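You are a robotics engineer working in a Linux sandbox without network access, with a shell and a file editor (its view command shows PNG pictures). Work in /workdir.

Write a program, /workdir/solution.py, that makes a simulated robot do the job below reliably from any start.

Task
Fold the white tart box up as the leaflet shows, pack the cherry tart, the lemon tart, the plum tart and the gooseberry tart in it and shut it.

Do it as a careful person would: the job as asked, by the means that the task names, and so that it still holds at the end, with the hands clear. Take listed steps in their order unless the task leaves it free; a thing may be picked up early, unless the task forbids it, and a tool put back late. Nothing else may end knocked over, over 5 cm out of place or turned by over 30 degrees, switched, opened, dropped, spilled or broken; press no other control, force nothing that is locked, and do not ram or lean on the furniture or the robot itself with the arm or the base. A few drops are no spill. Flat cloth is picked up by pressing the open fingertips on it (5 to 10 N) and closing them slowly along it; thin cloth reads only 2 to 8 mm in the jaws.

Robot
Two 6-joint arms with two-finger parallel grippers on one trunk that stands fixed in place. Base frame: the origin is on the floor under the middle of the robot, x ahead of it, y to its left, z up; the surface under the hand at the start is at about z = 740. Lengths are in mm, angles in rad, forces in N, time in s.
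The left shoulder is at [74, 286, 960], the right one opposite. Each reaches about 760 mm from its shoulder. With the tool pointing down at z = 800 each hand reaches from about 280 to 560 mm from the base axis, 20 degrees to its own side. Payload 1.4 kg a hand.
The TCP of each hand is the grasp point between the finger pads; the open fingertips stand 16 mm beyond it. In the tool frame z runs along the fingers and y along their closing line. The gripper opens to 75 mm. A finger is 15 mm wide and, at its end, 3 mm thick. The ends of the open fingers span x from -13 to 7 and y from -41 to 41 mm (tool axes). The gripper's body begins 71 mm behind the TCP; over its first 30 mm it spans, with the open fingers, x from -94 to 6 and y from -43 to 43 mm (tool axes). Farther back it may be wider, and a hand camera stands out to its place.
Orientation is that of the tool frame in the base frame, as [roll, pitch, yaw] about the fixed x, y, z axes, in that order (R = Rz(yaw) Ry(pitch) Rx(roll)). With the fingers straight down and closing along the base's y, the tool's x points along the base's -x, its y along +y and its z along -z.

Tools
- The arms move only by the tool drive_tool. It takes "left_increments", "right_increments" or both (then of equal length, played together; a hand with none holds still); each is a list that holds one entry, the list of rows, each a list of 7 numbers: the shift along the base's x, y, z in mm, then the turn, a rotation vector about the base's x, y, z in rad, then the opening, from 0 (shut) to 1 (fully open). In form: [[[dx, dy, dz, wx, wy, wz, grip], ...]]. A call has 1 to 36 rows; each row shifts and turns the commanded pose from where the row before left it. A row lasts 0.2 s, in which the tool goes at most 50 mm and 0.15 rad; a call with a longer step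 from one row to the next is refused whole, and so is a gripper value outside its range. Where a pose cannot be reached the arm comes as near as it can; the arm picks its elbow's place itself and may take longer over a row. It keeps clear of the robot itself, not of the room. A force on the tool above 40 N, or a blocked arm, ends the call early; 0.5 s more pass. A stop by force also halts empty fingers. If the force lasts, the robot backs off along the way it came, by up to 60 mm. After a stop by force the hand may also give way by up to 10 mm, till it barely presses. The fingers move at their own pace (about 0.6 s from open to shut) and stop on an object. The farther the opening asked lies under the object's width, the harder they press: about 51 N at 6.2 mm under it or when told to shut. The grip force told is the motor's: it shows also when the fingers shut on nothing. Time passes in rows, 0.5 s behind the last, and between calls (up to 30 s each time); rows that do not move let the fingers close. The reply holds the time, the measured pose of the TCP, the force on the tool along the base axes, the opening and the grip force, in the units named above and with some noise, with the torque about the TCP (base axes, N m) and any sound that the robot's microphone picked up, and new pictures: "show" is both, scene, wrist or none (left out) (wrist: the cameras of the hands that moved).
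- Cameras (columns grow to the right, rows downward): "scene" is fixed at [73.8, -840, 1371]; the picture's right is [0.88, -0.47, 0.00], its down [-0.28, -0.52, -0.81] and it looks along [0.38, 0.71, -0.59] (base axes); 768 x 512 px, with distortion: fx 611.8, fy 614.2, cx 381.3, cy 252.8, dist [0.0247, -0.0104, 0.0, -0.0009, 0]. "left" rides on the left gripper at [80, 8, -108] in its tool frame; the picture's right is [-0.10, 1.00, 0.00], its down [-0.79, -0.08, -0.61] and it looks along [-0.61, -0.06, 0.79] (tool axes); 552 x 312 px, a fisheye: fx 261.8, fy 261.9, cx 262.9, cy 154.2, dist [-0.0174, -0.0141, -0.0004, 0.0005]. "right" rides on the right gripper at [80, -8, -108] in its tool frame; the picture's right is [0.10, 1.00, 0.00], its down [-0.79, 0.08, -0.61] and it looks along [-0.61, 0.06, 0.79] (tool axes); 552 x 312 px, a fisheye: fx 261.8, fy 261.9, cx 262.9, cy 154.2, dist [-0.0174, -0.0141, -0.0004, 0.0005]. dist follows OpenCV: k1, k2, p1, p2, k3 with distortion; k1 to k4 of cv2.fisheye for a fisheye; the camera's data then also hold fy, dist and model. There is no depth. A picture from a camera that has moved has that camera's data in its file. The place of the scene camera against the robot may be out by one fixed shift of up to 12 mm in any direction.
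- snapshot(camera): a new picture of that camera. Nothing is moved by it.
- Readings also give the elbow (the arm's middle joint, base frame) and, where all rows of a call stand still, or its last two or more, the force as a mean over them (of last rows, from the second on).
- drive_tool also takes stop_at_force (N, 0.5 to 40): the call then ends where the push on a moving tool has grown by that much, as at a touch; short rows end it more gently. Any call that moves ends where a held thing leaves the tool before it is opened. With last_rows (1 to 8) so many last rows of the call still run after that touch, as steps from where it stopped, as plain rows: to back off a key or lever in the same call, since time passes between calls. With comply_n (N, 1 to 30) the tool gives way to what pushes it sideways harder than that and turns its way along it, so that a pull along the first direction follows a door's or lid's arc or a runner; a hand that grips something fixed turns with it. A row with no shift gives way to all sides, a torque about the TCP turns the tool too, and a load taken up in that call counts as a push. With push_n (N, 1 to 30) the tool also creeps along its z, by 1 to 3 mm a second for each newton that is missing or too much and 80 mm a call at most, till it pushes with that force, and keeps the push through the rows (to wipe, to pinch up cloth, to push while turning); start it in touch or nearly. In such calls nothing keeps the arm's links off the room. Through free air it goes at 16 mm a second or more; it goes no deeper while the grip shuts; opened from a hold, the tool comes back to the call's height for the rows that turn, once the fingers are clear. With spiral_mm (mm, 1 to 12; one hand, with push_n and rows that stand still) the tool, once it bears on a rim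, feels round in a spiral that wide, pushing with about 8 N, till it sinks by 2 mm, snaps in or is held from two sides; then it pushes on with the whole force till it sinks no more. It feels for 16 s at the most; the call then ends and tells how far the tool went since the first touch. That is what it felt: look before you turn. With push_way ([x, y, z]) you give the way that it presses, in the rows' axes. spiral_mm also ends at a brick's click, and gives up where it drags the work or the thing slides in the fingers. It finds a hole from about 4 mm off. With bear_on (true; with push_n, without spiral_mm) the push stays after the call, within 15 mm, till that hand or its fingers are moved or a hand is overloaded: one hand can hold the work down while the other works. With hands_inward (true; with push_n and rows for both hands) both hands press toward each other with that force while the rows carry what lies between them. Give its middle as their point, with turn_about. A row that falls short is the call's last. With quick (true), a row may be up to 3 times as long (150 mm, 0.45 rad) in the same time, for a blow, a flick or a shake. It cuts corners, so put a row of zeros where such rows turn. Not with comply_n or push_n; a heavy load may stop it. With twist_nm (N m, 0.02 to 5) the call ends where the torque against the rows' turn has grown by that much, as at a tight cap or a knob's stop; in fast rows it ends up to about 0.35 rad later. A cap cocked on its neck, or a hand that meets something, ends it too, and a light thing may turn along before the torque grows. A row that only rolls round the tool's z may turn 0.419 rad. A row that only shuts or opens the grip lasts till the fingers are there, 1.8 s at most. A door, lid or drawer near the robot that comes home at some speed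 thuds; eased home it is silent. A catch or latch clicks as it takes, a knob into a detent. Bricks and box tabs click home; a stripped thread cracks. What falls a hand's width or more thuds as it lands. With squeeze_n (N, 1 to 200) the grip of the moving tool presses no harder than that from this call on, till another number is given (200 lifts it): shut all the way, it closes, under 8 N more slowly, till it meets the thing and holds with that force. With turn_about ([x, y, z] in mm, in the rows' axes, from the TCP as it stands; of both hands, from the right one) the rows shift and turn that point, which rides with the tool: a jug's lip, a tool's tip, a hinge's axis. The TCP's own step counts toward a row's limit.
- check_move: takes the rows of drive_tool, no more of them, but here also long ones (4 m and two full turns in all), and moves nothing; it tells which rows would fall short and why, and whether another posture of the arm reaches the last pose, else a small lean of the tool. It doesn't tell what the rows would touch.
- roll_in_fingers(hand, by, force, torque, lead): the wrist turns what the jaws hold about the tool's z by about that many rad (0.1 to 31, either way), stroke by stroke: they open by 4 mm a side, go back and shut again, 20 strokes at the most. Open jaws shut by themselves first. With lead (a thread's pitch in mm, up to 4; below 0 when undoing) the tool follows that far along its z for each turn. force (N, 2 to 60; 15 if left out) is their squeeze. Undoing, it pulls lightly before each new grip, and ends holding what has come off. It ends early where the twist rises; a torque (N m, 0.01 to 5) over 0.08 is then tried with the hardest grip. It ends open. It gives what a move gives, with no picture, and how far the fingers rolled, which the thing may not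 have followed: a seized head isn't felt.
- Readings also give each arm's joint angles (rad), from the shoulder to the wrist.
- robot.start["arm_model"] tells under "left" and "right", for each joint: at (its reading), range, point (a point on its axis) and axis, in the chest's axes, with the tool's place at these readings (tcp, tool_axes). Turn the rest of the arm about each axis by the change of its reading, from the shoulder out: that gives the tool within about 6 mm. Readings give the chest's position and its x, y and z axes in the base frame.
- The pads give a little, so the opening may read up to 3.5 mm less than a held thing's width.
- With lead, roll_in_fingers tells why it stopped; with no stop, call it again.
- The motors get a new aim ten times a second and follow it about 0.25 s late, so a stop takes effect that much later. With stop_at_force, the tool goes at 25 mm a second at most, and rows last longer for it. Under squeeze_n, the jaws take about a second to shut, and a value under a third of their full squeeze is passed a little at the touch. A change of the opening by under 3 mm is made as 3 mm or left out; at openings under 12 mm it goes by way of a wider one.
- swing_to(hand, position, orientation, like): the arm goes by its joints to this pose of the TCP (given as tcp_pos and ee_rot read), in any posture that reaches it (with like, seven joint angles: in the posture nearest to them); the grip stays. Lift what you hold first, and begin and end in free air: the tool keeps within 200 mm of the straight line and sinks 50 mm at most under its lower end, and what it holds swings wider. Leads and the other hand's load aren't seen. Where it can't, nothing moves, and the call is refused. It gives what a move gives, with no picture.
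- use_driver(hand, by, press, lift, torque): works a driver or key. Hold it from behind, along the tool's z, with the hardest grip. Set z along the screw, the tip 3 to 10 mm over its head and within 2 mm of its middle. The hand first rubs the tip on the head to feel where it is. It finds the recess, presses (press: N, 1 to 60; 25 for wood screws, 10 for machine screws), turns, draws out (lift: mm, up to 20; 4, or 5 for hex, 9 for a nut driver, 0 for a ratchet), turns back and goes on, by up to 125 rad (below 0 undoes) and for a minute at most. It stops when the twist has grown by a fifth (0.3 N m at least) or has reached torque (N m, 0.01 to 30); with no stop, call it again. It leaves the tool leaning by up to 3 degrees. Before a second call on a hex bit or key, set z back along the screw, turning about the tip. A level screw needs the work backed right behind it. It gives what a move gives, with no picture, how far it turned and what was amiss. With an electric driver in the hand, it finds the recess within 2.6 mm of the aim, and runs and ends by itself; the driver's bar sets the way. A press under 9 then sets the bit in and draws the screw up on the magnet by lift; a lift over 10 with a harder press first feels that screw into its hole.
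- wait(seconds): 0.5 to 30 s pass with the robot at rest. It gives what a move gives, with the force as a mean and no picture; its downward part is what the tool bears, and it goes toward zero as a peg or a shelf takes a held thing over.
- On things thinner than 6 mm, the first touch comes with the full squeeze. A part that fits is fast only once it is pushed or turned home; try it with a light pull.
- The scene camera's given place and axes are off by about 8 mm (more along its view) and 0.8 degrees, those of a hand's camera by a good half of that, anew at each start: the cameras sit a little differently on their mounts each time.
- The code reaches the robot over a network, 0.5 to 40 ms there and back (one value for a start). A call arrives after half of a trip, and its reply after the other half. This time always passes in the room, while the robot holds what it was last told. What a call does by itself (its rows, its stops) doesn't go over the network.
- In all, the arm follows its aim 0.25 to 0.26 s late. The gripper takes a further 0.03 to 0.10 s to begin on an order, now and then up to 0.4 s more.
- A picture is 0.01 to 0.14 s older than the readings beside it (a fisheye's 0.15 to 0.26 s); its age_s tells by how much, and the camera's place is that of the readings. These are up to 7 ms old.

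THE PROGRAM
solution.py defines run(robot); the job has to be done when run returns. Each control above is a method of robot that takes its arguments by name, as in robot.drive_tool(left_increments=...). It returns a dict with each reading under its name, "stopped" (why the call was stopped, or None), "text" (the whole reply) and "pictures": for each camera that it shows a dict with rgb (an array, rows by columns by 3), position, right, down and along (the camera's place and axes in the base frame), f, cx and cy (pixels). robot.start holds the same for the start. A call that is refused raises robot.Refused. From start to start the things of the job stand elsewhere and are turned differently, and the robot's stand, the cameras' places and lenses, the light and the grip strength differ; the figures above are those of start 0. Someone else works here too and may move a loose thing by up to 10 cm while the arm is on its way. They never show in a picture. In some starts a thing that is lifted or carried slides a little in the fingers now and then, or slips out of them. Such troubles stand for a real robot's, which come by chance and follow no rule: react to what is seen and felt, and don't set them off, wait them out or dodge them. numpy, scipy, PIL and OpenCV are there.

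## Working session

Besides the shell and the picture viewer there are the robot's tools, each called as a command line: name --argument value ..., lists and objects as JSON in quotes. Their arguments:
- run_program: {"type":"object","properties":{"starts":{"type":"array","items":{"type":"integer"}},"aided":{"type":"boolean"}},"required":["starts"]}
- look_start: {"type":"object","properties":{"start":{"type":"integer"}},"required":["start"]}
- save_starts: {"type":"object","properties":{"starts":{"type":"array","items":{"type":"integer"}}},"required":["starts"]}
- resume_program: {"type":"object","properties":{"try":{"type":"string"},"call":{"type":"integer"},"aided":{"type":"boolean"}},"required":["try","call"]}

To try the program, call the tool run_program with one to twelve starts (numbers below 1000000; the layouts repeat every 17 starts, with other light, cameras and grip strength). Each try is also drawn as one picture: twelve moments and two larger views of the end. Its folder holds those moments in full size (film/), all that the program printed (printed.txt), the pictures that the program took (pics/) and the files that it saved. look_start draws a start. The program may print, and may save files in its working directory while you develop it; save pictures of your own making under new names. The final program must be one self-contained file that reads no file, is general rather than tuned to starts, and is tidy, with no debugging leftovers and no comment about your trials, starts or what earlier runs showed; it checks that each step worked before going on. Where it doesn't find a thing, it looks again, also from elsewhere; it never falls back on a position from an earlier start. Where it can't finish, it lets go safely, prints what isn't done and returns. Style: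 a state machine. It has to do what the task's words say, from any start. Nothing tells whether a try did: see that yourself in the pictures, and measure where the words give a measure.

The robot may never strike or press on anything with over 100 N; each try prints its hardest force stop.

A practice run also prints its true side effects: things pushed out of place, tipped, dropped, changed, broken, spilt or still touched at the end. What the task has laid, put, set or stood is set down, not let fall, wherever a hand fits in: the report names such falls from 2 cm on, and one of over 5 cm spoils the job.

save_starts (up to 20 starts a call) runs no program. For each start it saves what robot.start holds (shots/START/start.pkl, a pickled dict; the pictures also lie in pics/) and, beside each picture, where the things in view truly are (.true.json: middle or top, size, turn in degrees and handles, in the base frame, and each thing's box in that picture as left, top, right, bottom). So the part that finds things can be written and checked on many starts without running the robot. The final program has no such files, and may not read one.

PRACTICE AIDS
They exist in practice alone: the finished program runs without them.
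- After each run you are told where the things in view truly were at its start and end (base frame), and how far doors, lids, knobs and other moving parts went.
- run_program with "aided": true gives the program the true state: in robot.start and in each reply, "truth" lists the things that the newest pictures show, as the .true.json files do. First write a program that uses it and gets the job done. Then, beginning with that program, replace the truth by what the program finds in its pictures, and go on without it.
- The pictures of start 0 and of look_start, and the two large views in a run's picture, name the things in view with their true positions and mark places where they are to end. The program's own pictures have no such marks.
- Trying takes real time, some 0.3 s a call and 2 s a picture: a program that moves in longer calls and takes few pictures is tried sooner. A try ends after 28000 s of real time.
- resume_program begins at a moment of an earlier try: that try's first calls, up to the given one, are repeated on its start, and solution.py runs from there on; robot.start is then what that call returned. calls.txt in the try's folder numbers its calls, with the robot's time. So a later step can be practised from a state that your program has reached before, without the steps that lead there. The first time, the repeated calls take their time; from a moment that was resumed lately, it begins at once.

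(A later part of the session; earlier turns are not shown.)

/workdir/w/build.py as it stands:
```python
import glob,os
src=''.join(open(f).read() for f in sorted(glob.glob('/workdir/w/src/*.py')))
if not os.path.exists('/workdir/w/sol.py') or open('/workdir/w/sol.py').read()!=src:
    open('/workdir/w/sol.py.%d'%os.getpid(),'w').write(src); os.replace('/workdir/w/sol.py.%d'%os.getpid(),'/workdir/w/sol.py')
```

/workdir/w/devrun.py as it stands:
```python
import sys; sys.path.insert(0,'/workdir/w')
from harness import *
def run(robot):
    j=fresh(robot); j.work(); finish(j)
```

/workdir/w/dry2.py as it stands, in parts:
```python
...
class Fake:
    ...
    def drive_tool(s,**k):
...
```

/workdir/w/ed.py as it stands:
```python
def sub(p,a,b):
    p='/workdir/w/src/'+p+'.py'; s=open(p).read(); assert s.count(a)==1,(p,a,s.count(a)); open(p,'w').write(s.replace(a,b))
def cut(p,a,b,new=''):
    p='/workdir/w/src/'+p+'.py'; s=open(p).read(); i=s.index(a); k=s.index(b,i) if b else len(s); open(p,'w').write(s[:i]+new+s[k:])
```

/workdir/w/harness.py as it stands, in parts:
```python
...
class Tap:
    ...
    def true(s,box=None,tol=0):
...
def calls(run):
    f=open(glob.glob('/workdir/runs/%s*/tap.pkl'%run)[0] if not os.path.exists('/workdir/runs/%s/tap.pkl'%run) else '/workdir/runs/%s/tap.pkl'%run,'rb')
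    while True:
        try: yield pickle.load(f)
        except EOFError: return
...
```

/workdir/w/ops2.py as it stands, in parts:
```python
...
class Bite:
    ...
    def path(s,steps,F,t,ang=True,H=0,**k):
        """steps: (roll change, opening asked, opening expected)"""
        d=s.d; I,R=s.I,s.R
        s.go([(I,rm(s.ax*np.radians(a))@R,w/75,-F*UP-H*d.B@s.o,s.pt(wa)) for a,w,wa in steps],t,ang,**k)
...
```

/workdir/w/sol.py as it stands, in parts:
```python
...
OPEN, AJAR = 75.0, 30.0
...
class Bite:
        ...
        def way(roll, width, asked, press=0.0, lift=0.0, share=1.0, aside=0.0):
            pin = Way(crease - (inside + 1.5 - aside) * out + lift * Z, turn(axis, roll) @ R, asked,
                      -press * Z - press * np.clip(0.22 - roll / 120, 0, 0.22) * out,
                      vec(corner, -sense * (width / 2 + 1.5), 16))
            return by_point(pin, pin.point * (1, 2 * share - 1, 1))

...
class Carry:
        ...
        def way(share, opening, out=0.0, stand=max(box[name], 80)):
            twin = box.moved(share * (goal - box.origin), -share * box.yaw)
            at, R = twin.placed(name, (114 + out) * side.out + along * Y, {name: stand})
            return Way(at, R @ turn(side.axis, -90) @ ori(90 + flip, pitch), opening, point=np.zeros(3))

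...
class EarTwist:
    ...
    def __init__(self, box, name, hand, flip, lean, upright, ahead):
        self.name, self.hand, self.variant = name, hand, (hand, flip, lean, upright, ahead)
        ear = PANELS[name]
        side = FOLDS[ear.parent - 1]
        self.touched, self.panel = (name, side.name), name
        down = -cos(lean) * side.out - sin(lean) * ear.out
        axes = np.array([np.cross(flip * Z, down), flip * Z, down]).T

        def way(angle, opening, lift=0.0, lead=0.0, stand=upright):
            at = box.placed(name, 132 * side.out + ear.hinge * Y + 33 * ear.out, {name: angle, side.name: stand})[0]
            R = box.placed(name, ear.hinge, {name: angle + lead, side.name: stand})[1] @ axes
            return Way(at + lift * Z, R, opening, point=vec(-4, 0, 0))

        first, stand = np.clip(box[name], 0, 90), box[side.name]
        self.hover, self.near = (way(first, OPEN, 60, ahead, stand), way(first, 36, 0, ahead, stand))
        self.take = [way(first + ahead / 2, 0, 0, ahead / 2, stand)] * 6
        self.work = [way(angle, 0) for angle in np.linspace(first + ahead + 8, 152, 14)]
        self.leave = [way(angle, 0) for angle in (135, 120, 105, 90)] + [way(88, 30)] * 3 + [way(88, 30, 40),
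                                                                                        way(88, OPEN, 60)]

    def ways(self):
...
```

```bash
cd /workdir/w; sed -n 1,218p src/d_plan.py
```

```text
# ---------------------------------------------------------------- ways of working the card

SIDES = ('far side', 'near side')
EARS = ('far back ear', 'far front ear', 'near back ear', 'near front ear')
WINGS = ('far wing', 'near wing')
BEND_TO = {'side': 149, 'rim': 161, 'wing': 157, 'flap': 114}
# To catch an edge, the outer finger comes off the table bit by bit while the jaws close: share of the dip, and mm.
CATCH = ((1, 4), (0.95, 4), (0.9, 4), (0.8, 8), (0.65, 8), (0.5, 12), (0.35, 12), (0.2, 15.5), (0.05, 15.5), (-0.1, 19),
         (-0.25, 19))


def rest_angle(bent):
    """Where a crease comes to rest after it has been bent this far."""
    return max(0.0, 0.55 * bent - 5)


def fold_steps(length, inside, start, most, end):
    """Fold angle, roll and opening while the outer finger turns a panel over, the inner one standing `inside`."""
    height, roll, stuck, steps = length * sin(start), 0.0, True, []
    for angle in np.arange(start, end, 2.0):
        edge = vec(inside + length * cos(angle), length * sin(angle))
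        on_face = np.degrees(np.arctan2(27 * sin(angle) + 1.5, inside + 27 * cos(angle)))
        if angle - roll < 90:
            stuck = stuck and np.hypot(*edge) > height + 5 and angle - roll <= 60
            if stuck:
                wanted = np.degrees(np.arctan2(edge[1], edge[0]) - np.arcsin(height / np.hypot(*edge)))
                if wanted > most and angle - roll < 50:
                    break
                stuck = wanted <= most
                roll = min(wanted, most)
            else:
                roll = min(most, max(roll, min(roll + 1.5, on_face)))
            width = edge @ vec(cos(roll), sin(roll))
        else:
            roll = min(roll + 1.5, most, on_face)
            width = inside * sin(angle) / sin(angle - roll)
            if inside * sin(roll) / sin(angle - roll) < 14 or edge @ vec(cos(roll), sin(roll)) < 4:
                break
        steps.append((angle, roll, width + 1.5 * sin(min(angle, 90))))
    return steps


def reach_and_bend(box, name):
    """How far a panel reaches from its crease and how far it is bent; the rim counts with the inner wall."""
    names = ['rim', 'inner'] if name == 'rim' else [name]
    return sum(PANELS[n].length for n in names) - 3 * (name == 'rim'), sum(box[n] for n in names)


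class Bite:
    """One hand across a crease: the inner finger pins the card down, the outer one turns the panel over."""

    def __init__(self, box, name, hand, along, flip, pitch, most):
        self.name, self.hand, self.variant = name, hand, (hand, along, flip, pitch, most)
        panel, (length, start) = PANELS[name], reach_and_bend(box, name)
        self.touched = [p.name for p in FOLDS if panel.index in p.chain] + [n for n in PANELS if 'ear' in n and name == 'rim']
        start = np.clip(start, 0, 80)
        flat, self.attempt = start < 7, (name, hand, along, flip, pitch, start // 7)
        out, axis = box.R @ panel.out, box.R @ panel.axis
        crease = box.at(panel.hinge * np.abs(panel.out) + along * np.abs(panel.axis) + Z * CARD)
        R = box.R @ ori(flip + 90 * abs(panel.out[0]), pitch)
        corner = 7 if pitch > 0 else -10
        if flat:
            R = turn(Z, 10 * np.sign(corner * np.cross(out, R[:, 0])[2])) @ R
        sense = np.sign(out @ R[:, 1])
        inside = min(OPEN - 4 - length * cos(start), length + 9)
        end = BEND_TO[name.split()[-1]] + max(0, start - 68) / 2
        steps = fold_steps(length, inside, start, min(most, 24) if flat and name != 'rim' else most, end)
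        self.reached = steps[-1][0]
        pinning, self.squeeze, lead = (25, 20, min(19, inside - 4)) if flat else (19, 10, 8) if start < 50 else (14, 14, 3)

        def way(roll, width, asked, press=0.0, lift=0.0, share=1.0, aside=0.0):
            pin = Way(crease - (inside + 1.5 - aside) * out + lift * Z, turn(axis, roll) @ R, asked,
                      -press * Z - press * np.clip(0.22 - roll / 120, 0, 0.22) * out,
                      vec(corner, -sense * (width / 2 + 1.5), 16))
            return by_point(pin, pin.point * (1, 2 * share - 1, 1))

        dip, aside = -4.0 if flat else -1.0, 10 * sin(start)
        self.hover = way(0, OPEN, OPEN, lift=max(45, length * sin(start) + 20), aside=aside)
        self.near = way(dip, OPEN, OPEN, lift=11, aside=aside)
        self.land = [way(dip, OPEN, OPEN, lift=5), way(dip, OPEN, OPEN, 5, share=0.6),
                     way(dip, OPEN, OPEN, pinning, share=0.85)]
        asked, marks = OPEN, steps[:1]
        for step in steps:
            if abs(step[1] - marks[-1][1]) > 3.5 or marks[-1][2] - step[2] > 3.5 or step is steps[-1]:
                marks.append(step)
        self.work = [way(dip * part, steps[0][2], steps[0][2] - min(less, lead), pinning, share=0.85)
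                     for part, less in (CATCH if flat else CATCH[:7:3])]
        for angle, roll, width in marks:
            wanted = width - np.interp(angle - roll, (25, 80), (lead, 1))
            if wanted < asked - 3:
                asked = wanted
            self.work.append(way(roll, width, asked, pinning))
        self.axis, self.out, self.crease, self.sense, self.corner = axis, out, crease, sense, corner
        if inside > length + 4 and name == 'rim':
            self.reached, grip = 180, inside - 29
            self.work += [way(12, grip + 1, grip, 12, share=0.6), way(6, grip, grip, 16, share=0.3),
                          way(2, grip, grip, 18, share=0.15), way(1, grip, grip, 18, share=0.15)]
            marks = [(0, 17, 64), (0, 23, grip + 14), (0, 23, grip + 4), (0, 16, grip - 4), (0, 6, grip - 8)]
        else:
            marks = marks[::-3][::-1]
        self.leave = [way(roll, min(OPEN, width + 8), min(OPEN, width + 8), 12) for _, roll, width in marks[::-1]]
        self.leave += [way(0, OPEN, OPEN, 8), way(0, OPEN, OPEN, lift=5), way(0, OPEN, OPEN, lift=15, aside=aside),
                       way(0, OPEN, OPEN, lift=72, aside=aside)]

    def ways(self):
        return [self.hover, self.near, self.land[-1]] + self.work[::-3] + self.leave[::2]


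def bites(box, names):
    along = {'side': (0, -30, 30, -60, 60), 'wing': (-232, -208, -258), 'flap': (0, -40, 40), 'rim': (0, -10, 10)}
    pitches = lambda name: [pitch for pitch in ((-5, 5) if reach_and_bend(box, name)[1] < 7 else (-5, 5, -20, 20))
                            if pitch > 0 or name != 'flap']
    for most in (38, 33, 29, 22):
        yield [Bite(box, name, *variant, most) for name in names
               for variant in itertools.product(HANDS, along[name.split()[-1]], (0, 180), pitches(name))]


class Hold:
    """Shut fingers press the carton down."""
    touched, panel = (), None

    def __init__(self, box, hand, v, yaw, pitch, roll, force=12):
        self.hand, self.variant = hand, (hand, v, yaw, pitch, roll, force)
        R = box.R @ turn(X, roll) @ ori(yaw, pitch)
        way = lambda lift, press=0: Way(box.at(0, v, CARD + lift), R, 0, -press * Z, vec(7 if pitch > 0 else -3, 0, 16))
        self.hover, self.near = way(75), way(10)
        self.take, self.leave = [way(0, 4), way(0, force)], [way(0), self.near, self.hover]

    def ways(self):
        return [self.hover, self.take[-1]]


def holds(box, hand, places, force=12):
    side = 1 if hand == 'left' else -1
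    return [Hold(box, hand, v, side * yaw, pitch, -side * roll, force)
            for v, yaw, pitch, roll in itertools.product(places, (-70, -35, 0, 35), (5, 20), (0, 15, 28))]


class Drag(Hold):
    """Shut fingers press lightly on the flat blank and slide it along."""
    touched = tuple(PANELS)

    def __init__(self, box, shift, *variant):
        super().__init__(box, *variant)
        down = self.take[-1]
        pull = 0.4 * np.linalg.norm(down.force) * unit(shift)
        self.work = [down._replace(at=down.at + k * shift, force=down.force + pull) for k in np.linspace(0, 1, 7)[1:]]
        self.leave = [way._replace(at=way.at + shift) for way in self.leave]

    def ways(self):
        return super().ways() + self.work[1::2] + self.leave[-1:]


def drags(box, shift):
    for v in (-50, 0, 50, -150):
        yield [Drag(box, shift, hand, v, yaw, pitch, 0, 7)
               for hand, yaw, pitch in itertools.product(HANDS, (-35, 0, 35), (5, 20, 35))]


class Carry:
    """The jaws take a side wall by its upper edge and slide the whole carton to another place."""

    def __init__(self, box, goal, name, hand, along, flip, pitch):
        self.hand, self.variant = hand, (name, hand, along, flip, pitch)
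        side = PANELS[name]
        self.touched, self.panel = tuple(PANELS), name

        def way(share, opening, out=0.0, stand=max(box[name], 80)):
            twin = box.moved(share * (goal - box.origin), -share * box.yaw)
            at, R = twin.placed(name, (114 + out) * side.out + along * Y, {name: stand})
            return Way(at, R @ turn(side.axis, -90) @ ori(90 + flip, pitch), opening, point=np.zeros(3))

        self.hover, self.near = way(0, OPEN, 70, box[name]), way(0, 30, 0, box[name])
        self.take = [self.near._replace(opening=0)] * 6
        self.work = [way(share, 0) for share in np.linspace(0, 1, 5)]
        self.leave = [way(1, 30)] * 3 + [way(1, 30, 45), way(1, OPEN, 70)]

    def ways(self):
        return [self.hover, self.near] + self.work + self.leave[-1:]


def handles(box):
    return [name for name in SIDES if box[name] > 45]


def carries(box, goal):
    for places in ((15,), (-15, 45)):
        yield [Carry(box, goal, *variant)
               for variant in itertools.product(handles(box), HANDS, places, (0, 180), (-15, 0, 15, 30))]


class Brace:
    """The jaws take a side wall, stand it upright and press the carton down by it."""

    def __init__(self, box, name, hand, along, pitch):
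        self.hand, self.variant = hand, (name, hand, along, pitch)
        side = PANELS[name]
        self.touched, self.panel = (name,), name

        def way(stand, opening, out=0.0, press=0.0):
            at, R = box.placed(name, (110 + out) * side.out + along * Y, {name: stand})
            return Way(at, R @ turn(side.axis, -90) @ ori(90, pitch), opening, -press * Z, np.zeros(3))

        self.hover, self.near = way(box[name], OPEN, 70), way(box[name], 30)
        self.take = [self.near._replace(opening=0)] * 6 + [way(88, 0, 0, 4), way(92, 0, 0, 15)]
        self.ease = way(88, 0, 0, 15)
        self.leave = [way(85, 0)] + [way(85, 30)] * 3 + [way(85, 30, 45), way(85, OPEN, 70)]

    def ways(self):
        return [self.hover, self.near, self.take[-1], self.leave[-1]]


def braces(box, names, hand):
    return [Brace(box, name, hand, along, pitch) for name in names for along in (-15, -30) for pitch in (42, 50)]
```

```bash
cd /workdir/w; sed -n 252,454p src/d_plan.py; sed -n 498,520p src/d_plan.py
```

```text
class Lift:
    """The jaws take a panel that stands up, and by it raise the wall that it hangs on."""

    def __init__(self, box, wall, name, hand, along, pitch, pivot, high):
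        self.hand, self.variant = hand, (name, hand, along, pitch, pivot, high)
        self.touched, self.panel = [p.name for p in FOLDS if INDEX[wall] in p.chain], name
        panel, first, bent = PANELS[name], box[wall], box[name]
        least, weight = (42, 4.5) if wall == 'front' else (85, 1.8)

        def way(raised, bent, opening, out=0.0, pull=0.0):
            spot = along * np.abs(panel.axis) + panel.hinge * np.abs(panel.out) + (panel.length - 20 + out) * panel.out
            at, R = box.placed(name, spot, {wall: raised, name: bent})
            normal = box.placed(wall, spot, {wall: raised})[1][:, 2]
            R = R @ turn(panel.axis, -90) @ ori(90 * abs(panel.out[0]), pitch + pivot * raised / high)
            return Way(at, R, opening, pull * normal, np.zeros(3))

        self.rest, last = rest_angle(high), min(bent, 1.45 * least + 5)
        self.hover, self.near = way(first, bent, OPEN, 65), way(first, bent, 34)
        self.take = [way(first, bent, 0)] * 6
        self.work = [way(first + (high - first) * k, bent + (least - bent) * k, 0, pull=weight * min(1, 3 * k))
                     for k in np.linspace(0, 1, 8)[1:]]
        self.leave = [way(raised, (last + least) / 2, 0) for raised in ((high + self.rest) / 2, self.rest - 5)]
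        self.leave += [way(self.rest - 5, last, opening, out) for opening, out in [(34, 0)] * 3 + [(34, 45), (OPEN, 65)]]

    def ways(self):
        return [self.hover, self.near] + self.work[::-3] + self.leave[-1:]


def lifts(box, wall):
    if wall == 'front':
        yield [Lift(box, wall, 'inner', 'left', u, pitch, 0, 62) for u in (0, -14, 14) for pitch in (5, 18, -10)]
    else:
        for high in (80, 66, 54):
            yield [Lift(box, wall, name, 'right', -232, pitch, end - pitch, high)
                   for name in ('near wing', 'far wing') for pitch in (5, 20) for end in (35, 52)]


class WallRoll:
    """One finger pushes the front wall upright, the other rolls the inner wall over the ears.

    The jaws then hold both walls together while the palm presses the tabs down into their slots.
    """
    touched = ('front', 'rim', 'inner', 'near front ear', 'far front ear', 'near side', 'far side')

    def __init__(self, box, hand, u, pitch):
        self.hand, self.variant = hand, (hand, u, pitch)
        crease = PANELS['front'].hinge[1]

        def way(inward, z, opening, lean, push=(0, 0), pitch=pitch):
            tip = vec(7 if pitch > 0 else -10, -(opening / 2 + 1.5), 16)
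            return Way(box.at(u, crease - inward, z), box.R @ turn(X, -lean) @ ori(0, pitch), opening,
                       box.R @ vec(0, -push[0], push[1]), tip)

        def behind(front, lean, push):
            return way(46.5 * cos(lean) - 48 * cos(front) - 2, 46.5 * sin(lean) + 48 * sin(front), 45, lean, push)

        front, tilt = box['front'], box['front'] + box['rim'] + box['inner'] - 90
        over = lambda a, off=42: way(off * sin(a) - 58 * cos(front), off * cos(a) + 1.5 + 58 * sin(front), 45, 42)
        self.hover, self.near = over(tilt - 14, 95)._replace(opening=OPEN), over(tilt - 22)
        self.stand = [over(a) for a in np.linspace(tilt, 45, 3)]
        self.stand += [behind(a, np.interp(a, (60, 88), (42, 33)), np.interp(a, (front, 65), (0, 4.5)) * vec(sin(a), cos(a)))
                       for a in np.linspace(front + 8, 88, 5)]
        self.stand += [way(39, 58, 43, 18, (3.5, -5))]
        self.roll = [way(38, 49, 41, 12, (3, -10)), way(33, 40, 35, 10, (2, -14)), way(27, 32, 28, 6, (1, -14)),
                     way(18, 26, 19, 2, (0, -8))]
        self.pinch = [way(9.5, 24, 9.5, 0, (0, -4))._replace(opening=0)] * 8
        tilted = by_point(way(9.5, 30, 9.5, 0, pitch=-28)._replace(opening=0), PALM)
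        press = lambda force, opening: Way(tilted.at * (1, 1, 0) + (TABLE + 55) * Z, tilted.R, opening, -force * Z, PALM)
        self.tilt = [tilted, press(10, 0), press(21, 0)]
        self.press = 3 * [press(*step) for step in ((27, 0), (28, 9.6), (30, 13), (30, 0), (6, 0))]
        self.leave = [tilted._replace(opening=opening) for opening in (13, 30, 30)]
        self.leave += [way(20, 72, 31, 0, pitch=-15), way(42, 110, OPEN, 0)]
        if tilt > 42:
            low = behind(front - 14, 42, (0, 0))
            self.near, self.stand[:3] = low._replace(at=low.at - 25 * low.R[:, 2]), [low]
            self.hover = low._replace(at=low.at - 60 * low.R[:, 2] + 25 * Z, opening=OPEN)
        if front > 80:
            self.hover, self.near, self.stand, self.roll = self.leave[-1], self.leave[-2], [], []

    def ways(self):
        return [self.hover, self.near] + self.stand[::2] + self.roll[::2] + self.pinch[:1] + self.press[2:3] + self.leave[-2:]


def wall_rolls(box):
    yield [WallRoll(box, 'left', -50, pitch) for pitch in (-5, 5, -15)]


class Stop:
    """Two fingertips stand against the front wall, so that the carton cannot slide away."""
    touched = ('front', 'rim', 'inner', 'near front ear', 'far front ear')

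    def __init__(self, box, hand, yaw, pitch, roll):
        self.hand, self.variant = hand, (hand, yaw, pitch, roll)
        R = box.R @ turn(Y, roll) @ ori(yaw, pitch)
        way = lambda v, z: Way(box.at(0, v, z), R, 50, point=vec(7 if pitch < 0 else -13, 0, 16))
        self.hover, self.near, self.press = way(118, 95)._replace(opening=OPEN), way(104, 38), way(90, 38)
        self.leave = [self.near, way(150, 60), way(160, 130)]

    def ways(self):
        return [self.hover, self.press, self.leave[-1]]


def stops(box, hand):
    return [Stop(box, hand, yaw, pitch, roll) for yaw, pitch in ((90, -25), (90, -35), (90, -15)) for roll in (0, -8)]


class LidPush:
    """A fingertip pushes the lid from behind: first to stand the back wall up, later to bring the lid over.

    For that the jaws are open, and the rear finger ends against the back wall.
    """
    touched = ('back', 'lid', 'flap', 'near wing', 'far wing')

    def __init__(self, box, shutting, hand, pitch):
        self.hand, self.variant = hand, (hand, pitch)
        opening = OPEN * shutting

        def way(back, lid, along, lean, off=0.0, push=0.0):
            at, R = box.placed('lid', vec(0, -135.8 - along, -1.5 - off), {'back': back, 'lid': lid})
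            return Way(at, box.R @ turn(X, lean) @ ori(0, pitch), opening, push * R[:, 2], vec(0, opening / 2 + 2, 16))

        back, lid = box['back'], box['lid']
        if shutting:
            self.hover, self.near = way(back, lid, 175, 40, 45), way(back, lid, 100, 45, 25)
            self.work = [way(back + (90 - back) * k, max(lid, 28 * k), 90 - 36 * k, 45 - 3 * k, 8 - 8 * k, 2 * k)
                         for k in np.linspace(0, 1, 5)]
            self.work += [way(*step, 0, 2.5) for step in ((90, 42, 55, 42), (90, 52, 60, 40), (89, 59, 63, 39))
                          if step[1] > lid]
            self.home = way(88, 65, 67, 39.5, 0, 2)
            self.leave = [self.home._replace(at=self.home.at + box.R @ vec(0, -25, up), force=0 * Z) for up in (15, 90)]
        else:
            self.near = way(back, lid, 178, 35, 25)
            self.hover = self.near._replace(at=self.near.at + box.R @ vec(0, -15, 70))
            self.work = [way(back + 4, lid, 152, 35, 14)] + [
                way(a, lid + 15 * k, 150 - 35 * k, 35, 14 - 14 * k, 1.5)
                for a, k in zip(np.linspace(back + 14, 88, 5), np.linspace(0, 1, 5))]
            self.home = way(91, 34, 85, 30, 0, 3)
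            self.leave = [way(90, 25, 100, 33), way(70, 20, 125, 38), way(42, 15, 150, 42, 10), way(42, 15, 200, 35, 30)]

    def ways(self):
        return [self.hover, self.near] + self.work[::2] + [self.home, self.leave[-1]]


def lid_pushes(box, shutting):
    yield [LidPush(box, shutting, 'right', pitch) for pitch in (5, 20, -10)]


class Tuck:
    """One finger brings the lid down while the other bends the flap in behind the front wall."""
    touched = tuple(PANELS)

    def __init__(self, box, hand, pitch):
        self.hand, self.variant = hand, (hand, pitch)
        flap = min(box['flap'], 85)

        def way(lid, flap, lever, down=0.0, inward=0.0, off=0.0):
            folds = {'back': 88, 'lid': lid, 'flap': flap}
            upper = box.placed('lid', vec(0, -271, -1.5 - off), folds)[0]
            lower = box.placed('flap', vec(0, -298.8 - lever, -1.5 - off), folds)[0]
            _, v, z = (upper - lower) @ box.R
            R = box.R @ turn(X, -np.degrees(np.arctan2(z, -v))) @ ori(0, pitch)
            return Way((upper + lower) / 2, R, min(np.hypot(v, z), OPEN), box.R @ vec(0, -inward, -down),
                       vec(7 if pitch > 0 else -10, 0, 16))

        self.near = way(62, flap, 44, off=10)._replace(opening=OPEN)
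        self.hover = self.near._replace(at=self.near.at + box.R @ vec(0, 10, 30))
        self.work = [way(68, flap + 3, 37, 1), way(69, (flap + 110) / 2, 33, 1.5, 1.5), way(70, 110, 28, 1.5, 3.5),
                     way(76, 108, 26, 2, 3.5), way(80, 102, 25, 3, 3)]
        self.work.append(way(85, 96, 16, 2, 1))
        last = way(83, 92, 18, off=3)
        self.leave = [last._replace(at=last.at + box.R @ vec(0, v, z)) for v, z in ((0, 0), (6, 12), (20, 60))]

    def ways(self):
        return [self.hover] + self.work[::2] + self.leave[-1:]


def tucks(box):
    yield [Tuck(box, 'left', pitch) for pitch in (5, 18, -10)]


class LidPress:
    """Shut fingertips press the lid home."""
    touched = tuple(PANELS)

    def __init__(self, box, hand, yaw, pitch):
        self.hand, self.variant = hand, (hand, yaw, pitch)
        way = lambda z, press=0: Way(box.at(0, 55, z), box.R @ ori(yaw, pitch), 0, -press * Z, vec(7, 0, 16))
        self.hover, self.near = way(150)._replace(opening=OPEN), way(90)
        self.work = [way(72, 3), way(62, 4), way(55, 4)]
        self.leave = [way(56), way(75), way(110), self.hover]

    def ways(self):
        return [self.hover, self.work[-1]]


def lid_presses(box):
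    yield [LidPress(box, 'left', yaw, pitch) for yaw in (0, -35) for pitch in (5, 20)]


GRIP, PAD = vec(-3, 0, 0), vec(-3, 0, 8)
SLOTS = [vec(u, v, CARD) for v in (-38, 26) for u in (33, -33)]



    def ways(self):
        return [blend(a, b, k / count)._replace(opening=OPEN) for a, b, count in self.legs for k in range(count + 1)]


def grasps(foot, name, arm, pitch, opening, headings=(0, -25, 25, -50, 50, -90, 90)):
    """Grasps whose heading is told from the line between the arm's root and the tart."""
    x, y, _ = foot - arm.root
    return [Grasp(foot, name, arm.name, np.degrees(np.arctan2(y, x)) + heading, pitch, opening) for heading in headings]


def boxed_grasps(box, foot, name, arm, pitch):
    return [Grasp(foot, name, arm.name, box.yaw + yaw + more, pitch, 64) for yaw in (45, -45, 135, -135)
            for more in (0, -15, 15)]


def flips(foot, name):
    return [Flip(foot, name, hand, yaw, -35, OPEN) for hand in HANDS for yaw in range(-130, 131, 20)]
```

```bash
cd /workdir/w; cat > e_tmp.py <<'E'
from ed import *
sub('d_plan',"BEND_TO = {","LETTING_GO = 7  # Rows for which a hand stays where it opens: the jaws are sometimes late.\nBEND_TO = {")
sub('d_plan',"[way(1, 30)] * 3","[way(1, 30)] * LETTING_GO")
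sub('d_plan',"[way(85, 30)] * 3","[way(85, 30)] * LETTING_GO")
sub('d_plan',"""        self.leave = [way(angle, 0) for angle in (135, 120, 105, 90)] + [way(88, 30)] * 3 + [way(88, 30, 40),
                                                                                        way(88, OPEN, 60)]
""","""        self.leave = [way(angle, 0) for angle in (135, 120, 105, 90)]
        self.leave += [way(88, 30)] * LETTING_GO + [way(88, 30, 40), way(88, OPEN, 60)]
""")
sub('d_plan',"""        self.leave += [way(self.rest - 5, last, opening, out) for opening, out in [(34, 0)] * 3 + [(34, 45), (OPEN, 65)]]
""","""        self.leave += [way(self.rest - 5, last, *step) for step in [(34, 0)] * LETTING_GO + [(34, 45), (OPEN, 65)]]
""")
sub('d_plan',"for opening in (13, 30, 30)]","for opening in [13] + [30] * LETTING_GO]")
E
python e_tmp.py; cat > g3.py <<'E'
import sys; sys.path.insert(0,'/workdir/w')
from harness import *
def run(robot):
    t=Tap(robot,222)
    C={n:(name,k) for n,name,k,r in calls('121_start231')}
    rows=C[223][1]['left_increments'][0]; rows=rows[:15]+[rows[14]]*4+rows[15:]
    r=t.drive_tool(left_increments=[rows],show='none'); print(t.true(None),t.T['box']['centre'],t.T['far side']['now'],r['left_tcp_pos'],r['left_force'],r['left_opening'],r['right_force'],r['t'])
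E
cp g3.py ../solution.py
```

```text
(no output)
```

resume_program --try "121_start231" --call 222 --aided true

```text
start 231: the program ran to its end; ended at 523 s after 1 calls; force stops 0; side effects: gk carton lid is still touched; picture: runs/127_start231/film.png
truly, at the start (base frame, mm): white tart box middle [470.0, -90.0, 741.0], turned -160.0 degrees; cherry tart middle [412.0, 238.0, 750.0], turned 17.0 degrees; white tart box inside top [470.0, -92.0, 743.0], turned -160.0 degrees; lemon tart middle [570.0, 330.0, 750.0], turned -44.0 degrees; plum tart middle [409.0, -449.0, 750.0], turned -56.0 degrees; gooseberry tart middle [722.0, -441.0, 750.0], turned -77.0 degrees; white tart box right back ear middle [407.0, -232.0, 741.0], turned to 0.0 degrees (shut 90.0, open 0.0); white tart box right side middle [369.0, -127.0, 741.0], turned to 0.0 degrees (shut 90.0, open 0.0); white tart box right front ear middle [331.0, -21.0, 741.0], turned to -0.0 degrees (shut 90.0, open 0.0); white tart box inner wall middle [412.0, 69.0, 741.0], turned to -0.0 degrees (shut 90.0, open 0.0); white tart box wall top middle [422.0, 43.0, 741.0], turned to -0.0 degrees (shut 90.0, open 0.0); white tart box right lid wing middle [454.0, -332.0, 741.0], turned to 0.0 degrees (shut 90.0, open 0.0); white tart box front wall middle [431.0, 16.0, 741.0], turned to -0.0 degrees (shut 90.0, open 0.0); white tart box back wall middle [508.0, -196.0, 741.0], turned to -0.0 degrees (shut 90.0, open 0.0); white tart box lid middle [544.0, -296.0, 741.0], turned to 0.0 degrees (shut 90.0, open 0.0); white tart box left front ear middle [532.0, 52.0, 741.0], turned to -0.0 degrees (shut 90.0, open 0.0)
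truly, at the end (base frame, mm): white tart box middle [393.0, -10.0, 742.0], turned 178.0 degrees; cherry tart middle [412.0, 238.0, 750.0], turned 17.0 degrees; white tart box inside top [393.0, -12.0, 743.0], turned 178.0 degrees; lemon tart middle [570.0, 330.0, 750.0], turned -44.0 degrees; gooseberry tart middle [722.0, -441.0, 750.0], turned -77.0 degrees; white tart box lid middle [385.0, -230.0, 741.0], turned to 0.0 degrees (shut 90.0, open 0.0); white tart box left front ear middle [452.0, 70.0, 771.0], turned to 90.6 degrees (shut 90.0, open 0.0); white tart box lid flap middle [381.0, -332.0, 741.0], turned to 0.0 degrees (shut 90.0, open 0.0); white tart box left lid wing middle [482.0, -236.0, 741.0], turned to 0.0 degrees (shut 90.0, open 0.0); white tart box right lid wing middle [288.0, -229.0, 741.0], turned to 0.0 degrees (shut 90.0, open 0.0); white tart box back wall middle [389.0, -123.0, 741.0], turned to -0.0 degrees (shut 90.0, open 0.0); white tart box front wall middle [397.0, 102.0, 742.0], turned to 0.1 degrees (shut 90.0, open 0.0); white tart box left side middle [478.0, -14.0, 767.0], turned to 82.1 degrees (shut 90.0, open 0.0); white tart box wall top middle [399.0, 131.0, 742.0], turned to -0.1 degrees (shut 90.0, open 0.0); white tart box inner wall middle [400.0, 159.0, 742.0], turned to 0.1 degrees (shut 90.0, open 0.0); white tart box right back ear middle [303.0, -119.0, 767.0], turned to -0.4 degrees (shut 90.0, open 0.0)
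truly, parts that move: white tart box right back ear turns from 90 (shut) to 0 (open) degrees: 0 at the start, -0.4 to 0 on the way, -0.4 at the end; white tart box right side turns from 90 (shut) to 0 (open) degrees: 0 at the start, 0 to 0 on the way, 0 at the end; white tart box right front ear turns from 90 (shut) to 0 (open) degrees: -0 at the start, -0 to -0 on the way, -0 at the end; white tart box inner wall turns from 90 (shut) to 0 (open) degrees: -0 at the start, -0 to 0.1 on the way, 0.1 at the end; white tart box wall top turns from 90 (shut) to 0 (open) degrees: -0 at the start, -0.1 to -0 on the way, -0.1 at the end; white tart box right lid wing turns from 90 (shut) to 0 (open) degrees: 0 at the start, 0 to 0 on the way, 0 at the end; white tart box front wall turns from 90 (shut) to 0 (open) degrees: -0 at the start, -0 to 0.1 on the way, 0.1 at the end; white tart box back wall turns from 90 (shut) to 0 (open) degrees: -0 at the start, -0 to -0 on the way, -0 at the end
(393 -12 y-2) FS=82 FFE=91 [393.0, -10.0, 742.0] 82.1 [435.9, 56.1, 860.2] [-0.7, 0.5, -0.9] 75.0 [0.1, 1.0, 14.3] 523.3
```

```bash
cd /workdir/w; export OMP_NUM_THREADS=1 OPENBLAS_NUM_THREADS=1; python dry2.py 14 2>&1 | grep -E '!call|NO PLAN|UPSET|Stopped|Error|dry done|NO ROUTE|folded' | cut -c1-160 | head; cp devrun.py ../solution.py
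```

```text
The box is folded, packed and shut.
14 dry done 682 calls 5060 rows 26 s
```

run_program --starts '[238,239,240,241,242,243,244,245,246,247,248,249]' --aided true

```text
start 238: the program ran to its end; ended at 1794 s after 857 calls; force stops 1, the hardest at 40 N; side effects: none; picture: runs/128_start238/film.png
truly, at the start (base frame, mm): white tart box middle [400.0, -35.0, 741.0], turned 166.0 degrees; cherry tart middle [277.0, 249.0, 750.0], turned 91.0 degrees; white tart box inside top [400.0, -37.0, 743.0], turned 166.0 degrees; lemon tart middle [389.0, 315.0, 750.0], turned 48.0 degrees; plum tart middle [322.0, -435.0, 750.0], turned 148.0 degrees; gooseberry tart middle [442.0, -520.0, 750.0], turned 14.0 degrees; white tart box right front ear middle [322.0, 99.0, 741.0], turned to -0.0 degrees (shut 90.0, open 0.0); white tart box lid middle [349.0, -248.0, 741.0], turned to 0.0 degrees (shut 90.0, open 0.0); white tart box back wall middle [374.0, -144.0, 741.0], turned to -0.0 degrees (shut 90.0, open 0.0); white tart box left lid wing middle [442.0, -274.0, 741.0], turned to 0.0 degrees (shut 90.0, open 0.0); white tart box front wall middle [426.0, 74.0, 741.0], turned to -0.0 degrees (shut 90.0, open 0.0); white tart box right side middle [296.0, -10.0, 741.0], turned to -0.0 degrees (shut 90.0, open 0.0); white tart box wall top middle [433.0, 102.0, 741.0], turned to -0.0 degrees (shut 90.0, open 0.0); white tart box right lid wing middle [254.0, -229.0, 741.0], turned to 0.0 degrees (shut 90.0, open 0.0); white tart box inner wall middle [440.0, 130.0, 741.0], turned to -0.0 degrees (shut 90.0, open 0.0); white tart box left back ear middle [478.0, -169.0, 741.0], turned to 0.0 degrees (shut 90.0, open 0.0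)
truly, at the end (base frame, mm): white tart box middle [386.0, -1.0, 741.0], turned 176.0 degrees; white tart box inside top [386.0, -2.0, 743.0], turned 176.0 degrees; white tart box wall top middle [392.0, 83.0, 793.0], turned to 80.5 degrees (shut 90.0, open 0.0); white tart box front wall middle [392.0, 86.0, 767.0], turned to 89.5 degrees (shut 90.0, open 0.0); white tart box inner wall middle [392.0, 79.0, 768.0], turned to 98.6 degrees (shut 90.0, open 0.0); white tart box lid flap middle [391.0, 74.0, 768.0], turned to 86.2 degrees (shut 90.0, open 0.0); white tart box right back ear middle [327.0, -80.0, 767.0], turned to 89.7 degrees (shut 90.0, open 0.0); white tart box back wall middle [380.0, -88.0, 767.0], turned to 87.6 degrees (shut 90.0, open 0.0); white tart box right side middle [305.0, 5.0, 767.0], turned to 89.5 degrees (shut 90.0, open 0.0); white tart box right lid wing middle [309.0, 0.0, 771.0], turned to 88.8 degrees (shut 90.0, open 0.0); white tart box lid middle [386.0, -8.0, 791.0], turned to 93.6 degrees (shut 90.0, open 0.0)
truly, parts that move: white tart box right front ear turns from 90 (shut) to 0 (open) degrees: -0 at the start, -3.6 to 152.4 on the way, 89.6 at the end; white tart box lid turns from 90 (shut) to 0 (open) degrees: 0 at the start, -6.2 to 93.6 on the way, 93.6 at the end; white tart box back wall turns from 90 (shut) to 0 (open) degrees: -0 at the start, -1.8 to 90.5 on the way, 87.6 at the end; white tart box left lid wing turns from 90 (shut) to 0 (open) degrees: 0 at the start, 0 to 155.4 on the way, 92.1 at the end; white tart box front wall turns from 90 (shut) to 0 (open) degrees: -0 at the start, -0 to 90.7 on the way, 89.5 at the end; white tart box right side turns from 90 (shut) to 0 (open) degrees: -0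 at the start, -0 to 136.3 on the way, 89.5 at the end; white tart box wall top turns from 90 (shut) to 0 (open) degrees: -0 at the start, -0.1 to 81 on the way, 80.5 at the end; white tart box right lid wing turns from 90 (shut) to 0 (open) degrees: 0 at the start, 0 to 156.7 on the way, 88.8 at the end
The box is folded, packed and shut.

start 239: the program ran to its end; ended at 1940 s after 892 calls; force stops 0; side effects: none; picture: runs/128_start239/film.png
truly, at the start (base frame, mm): white tart box middle [403.0, -16.0, 741.0], turned -144.0 degrees; cherry tart middle [388.0, 229.0, 750.0], turned 53.0 degrees; white tart box inside top [404.0, -17.0, 743.0], turned -144.0 degrees; lemon tart middle [663.0, 286.0, 750.0], turned -63.0 degrees; plum tart middle [396.0, -387.0, 750.0], turned 173.0 degrees; gooseberry tart middle [533.0, -503.0, 750.0], turned -99.0 degrees; white tart box right front ear middle [250.0, 12.0, 741.0], turned to -0.0 degrees (shut 90.0, open 0.0); white tart box wall top middle [320.0, 98.0, 741.0], turned to -0.0 degrees (shut 90.0, open 0.0); white tart box front wall middle [337.0, 75.0, 741.0], turned to -0.0 degrees (shut 90.0, open 0.0); white tart box inner wall middle [303.0, 121.0, 741.0], turned to -0.0 degrees (shut 90.0, open 0.0); white tart box right side middle [316.0, -79.0, 741.0], turned to -0.0 degrees (shut 90.0, open 0.0); white tart box left front ear middle [423.0, 138.0, 741.0], turned to -0.0 degrees (shut 90.0, open 0.0); white tart box right back ear middle [382.0, -169.0, 741.0], turned to 0.0 degrees (shut 90.0, open 0.0); white tart box left side middle [489.0, 47.0, 741.0], turned to -0.0 degrees (shut 90.0, open 0.0); white tart box right lid wing middle [456.0, -253.0, 741.0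], turned to 0.0 degrees (shut 90.0, open 0.0); white tart box back wall middle [469.0, -107.0, 741.0], turned to -0.0 degrees (shut 90.0, open 0.0)
truly, at the end (base frame, mm): white tart box middle [388.0, 25.0, 741.0], turned 177.0 degrees; white tart box wall top middle [393.0, 108.0, 793.0], turned to 85.7 degrees (shut 90.0, open 0.0); white tart box front wall middle [393.0, 111.0, 767.0], turned to 89.4 degrees (shut 90.0, open 0.0); white tart box inner wall middle [392.0, 104.0, 768.0], turned to 93.5 degrees (shut 90.0, open 0.0); white tart box lid flap middle [392.0, 100.0, 773.0], turned to 87.7 degrees (shut 90.0, open 0.0); white tart box back wall middle [383.0, -63.0, 767.0], turned to 87.5 degrees (shut 90.0, open 0.0); white tart box right side middle [306.0, 29.0, 767.0], turned to 89.2 degrees (shut 90.0, open 0.0); white tart box right lid wing middle [310.0, 25.0, 774.0], turned to 87.8 degrees (shut 90.0, open 0.0); white tart box lid middle [388.0, 18.0, 793.0], turned to 91.9 degrees (shut 90.0, open 0.0)
truly, parts that move: white tart box right front ear turns from 90 (shut) to 0 (open) degrees: -0 at the start, -0.6 to 151.6 on the way, 89.6 at the end; white tart box wall top turns from 90 (shut) to 0 (open) degrees: -0 at the start, -0.1 to 87.5 on the way, 85.7 at the end; white tart box front wall turns from 90 (shut) to 0 (open) degrees: -0 at the start, -0.3 to 91.2 on the way, 89.4 at the end; white tart box inner wall turns from 90 (shut) to 0 (open) degrees: -0 at the start, -0 to 140.4 on the way, 93.5 at the end; white tart box right side turns from 90 (shut) to 0 (open) degrees: -0 at the start, -0 to 134.3 on the way, 89.2 at the end; white tart box left front ear turns from 90 (shut) to 0 (open) degrees: -0 at the start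, -2.7 to 151.3 on the way, 89.6 at the end; white tart box right back ear turns from 90 (shut) to 0 (open) degrees: 0 at the start, -0.3 to 151.3 on the way, 89.4 at the end; white tart box left side turns from 90 (shut) to 0 (open) degrees: -0 at the start, -0 to 135.8 on the way, 89.2 at the end
The box is folded, packed and shut.

start 240: the program ran to its end; ended at 1962 s after 947 calls; force stops 0; side effects: none; picture: runs/128_start240/film.png
truly, at the start (base frame, mm): white tart box middle [396.0, 153.0, 741.0], turned -174.0 degrees; cherry tart middle [507.0, 485.0, 750.0], turned 120.0 degrees; white tart box inside top [396.0, 152.0, 743.0], turned -174.0 degrees; lemon tart middle [518.0, 394.0, 750.0], turned -88.0 degrees; plum tart middle [448.0, -249.0, 750.0], turned -151.0 degrees; gooseberry tart middle [342.0, -296.0, 750.0], turned -133.0 degrees; white tart box right front ear middle [278.0, 254.0, 741.0], turned to -0.0 degrees (shut 90.0, open 0.0); white tart box right lid wing middle [322.0, -78.0, 741.0], turned to 0.0 degrees (shut 90.0, open 0.0); white tart box front wall middle [384.0, 265.0, 741.0], turned to -0.0 degrees (shut 90.0, open 0.0); white tart box right back ear middle [301.0, 31.0, 741.0], turned to 0.0 degrees (shut 90.0, open 0.0); white tart box wall top middle [382.0, 294.0, 741.0], turned to -0.0 degrees (shut 90.0, open 0.0); white tart box right side middle [289.0, 142.0, 741.0], turned to -0.0 degrees (shut 90.0, open 0.0); white tart box inner wall middle [379.0, 322.0, 741.0], turned to -0.0 degrees (shut 90.0, open 0.0); white tart box lid middle [418.0, -65.0, 741.0], turned to 0.0 degrees (shut 90.0, open 0.0); white tart box back wall middle [407.0, 42.0, 741.0], turned to -0.0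 degrees (shut 90.0, open 0.0); white tart box left front ear middle [491.0, 276.0, 741.0], turned to -0.0 degrees (shut 90.0, open 0.0)
truly, at the end (base frame, mm): white tart box middle [371.0, -6.0, 741.0], turned -175.0 degrees; white tart box right back ear middle [326.0, -94.0, 767.0], turned to 89.4 degrees (shut 90.0, open 0.0); white tart box wall top middle [363.0, 77.0, 793.0], turned to 89.5 degrees (shut 90.0, open 0.0); white tart box back wall middle [379.0, -94.0, 767.0], turned to 87.6 degrees (shut 90.0, open 0.0); white tart box front wall middle [363.0, 80.0, 767.0], turned to 89.4 degrees (shut 90.0, open 0.0); white tart box inner wall middle [364.0, 73.0, 767.0], turned to 89.7 degrees (shut 90.0, open 0.0); white tart box lid flap middle [364.0, 69.0, 770.0], turned to 86.7 degrees (shut 90.0, open 0.0); white tart box right lid wing middle [296.0, -17.0, 772.0], turned to 92.2 degrees (shut 90.0, open 0.0); white tart box lid middle [372.0, -13.0, 792.0], turned to 93.0 degrees (shut 90.0, open 0.0); white tart box right side middle [290.0, -14.0, 767.0], turned to 89.4 degrees (shut 90.0, open 0.0)
truly, parts that move: white tart box right front ear turns from 90 (shut) to 0 (open) degrees: -0 at the start, -0.1 to 152.2 on the way, 89.6 at the end; white tart box right lid wing turns from 90 (shut) to 0 (open) degrees: 0 at the start, 0 to 155.7 on the way, 92.2 at the end; white tart box front wall turns from 90 (shut) to 0 (open) degrees: -0 at the start, -1.4 to 91.4 on the way, 89.4 at the end; white tart box right back ear turns from 90 (shut) to 0 (open) degrees: 0 at the start, 0 to 151.5 on the way, 89.4 at the end; white tart box wall top turns from 90 (shut) to 0 (open) degrees: -0 at the start, -0.1 to 91.2 on the way, 89.5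 at the end; white tart box right side turns from 90 (shut) to 0 (open) degrees: -0 at the start, -0 to 131.8 on the way, 89.4 at the end; white tart box inner wall turns from 90 (shut) to 0 (open) degrees: -0 at the start, -0 to 135.5 on the way, 89.7 at the end; white tart box lid turns from 90 (shut) to 0 (open) degrees: 0 at the start, -2.9 to 93 on the way, 93 at the end
The box is folded, packed and shut.

start 241: the program ran to its end; ended at 1778 s after 840 calls; force stops 0; side effects: none; picture: runs/128_start241/film.png
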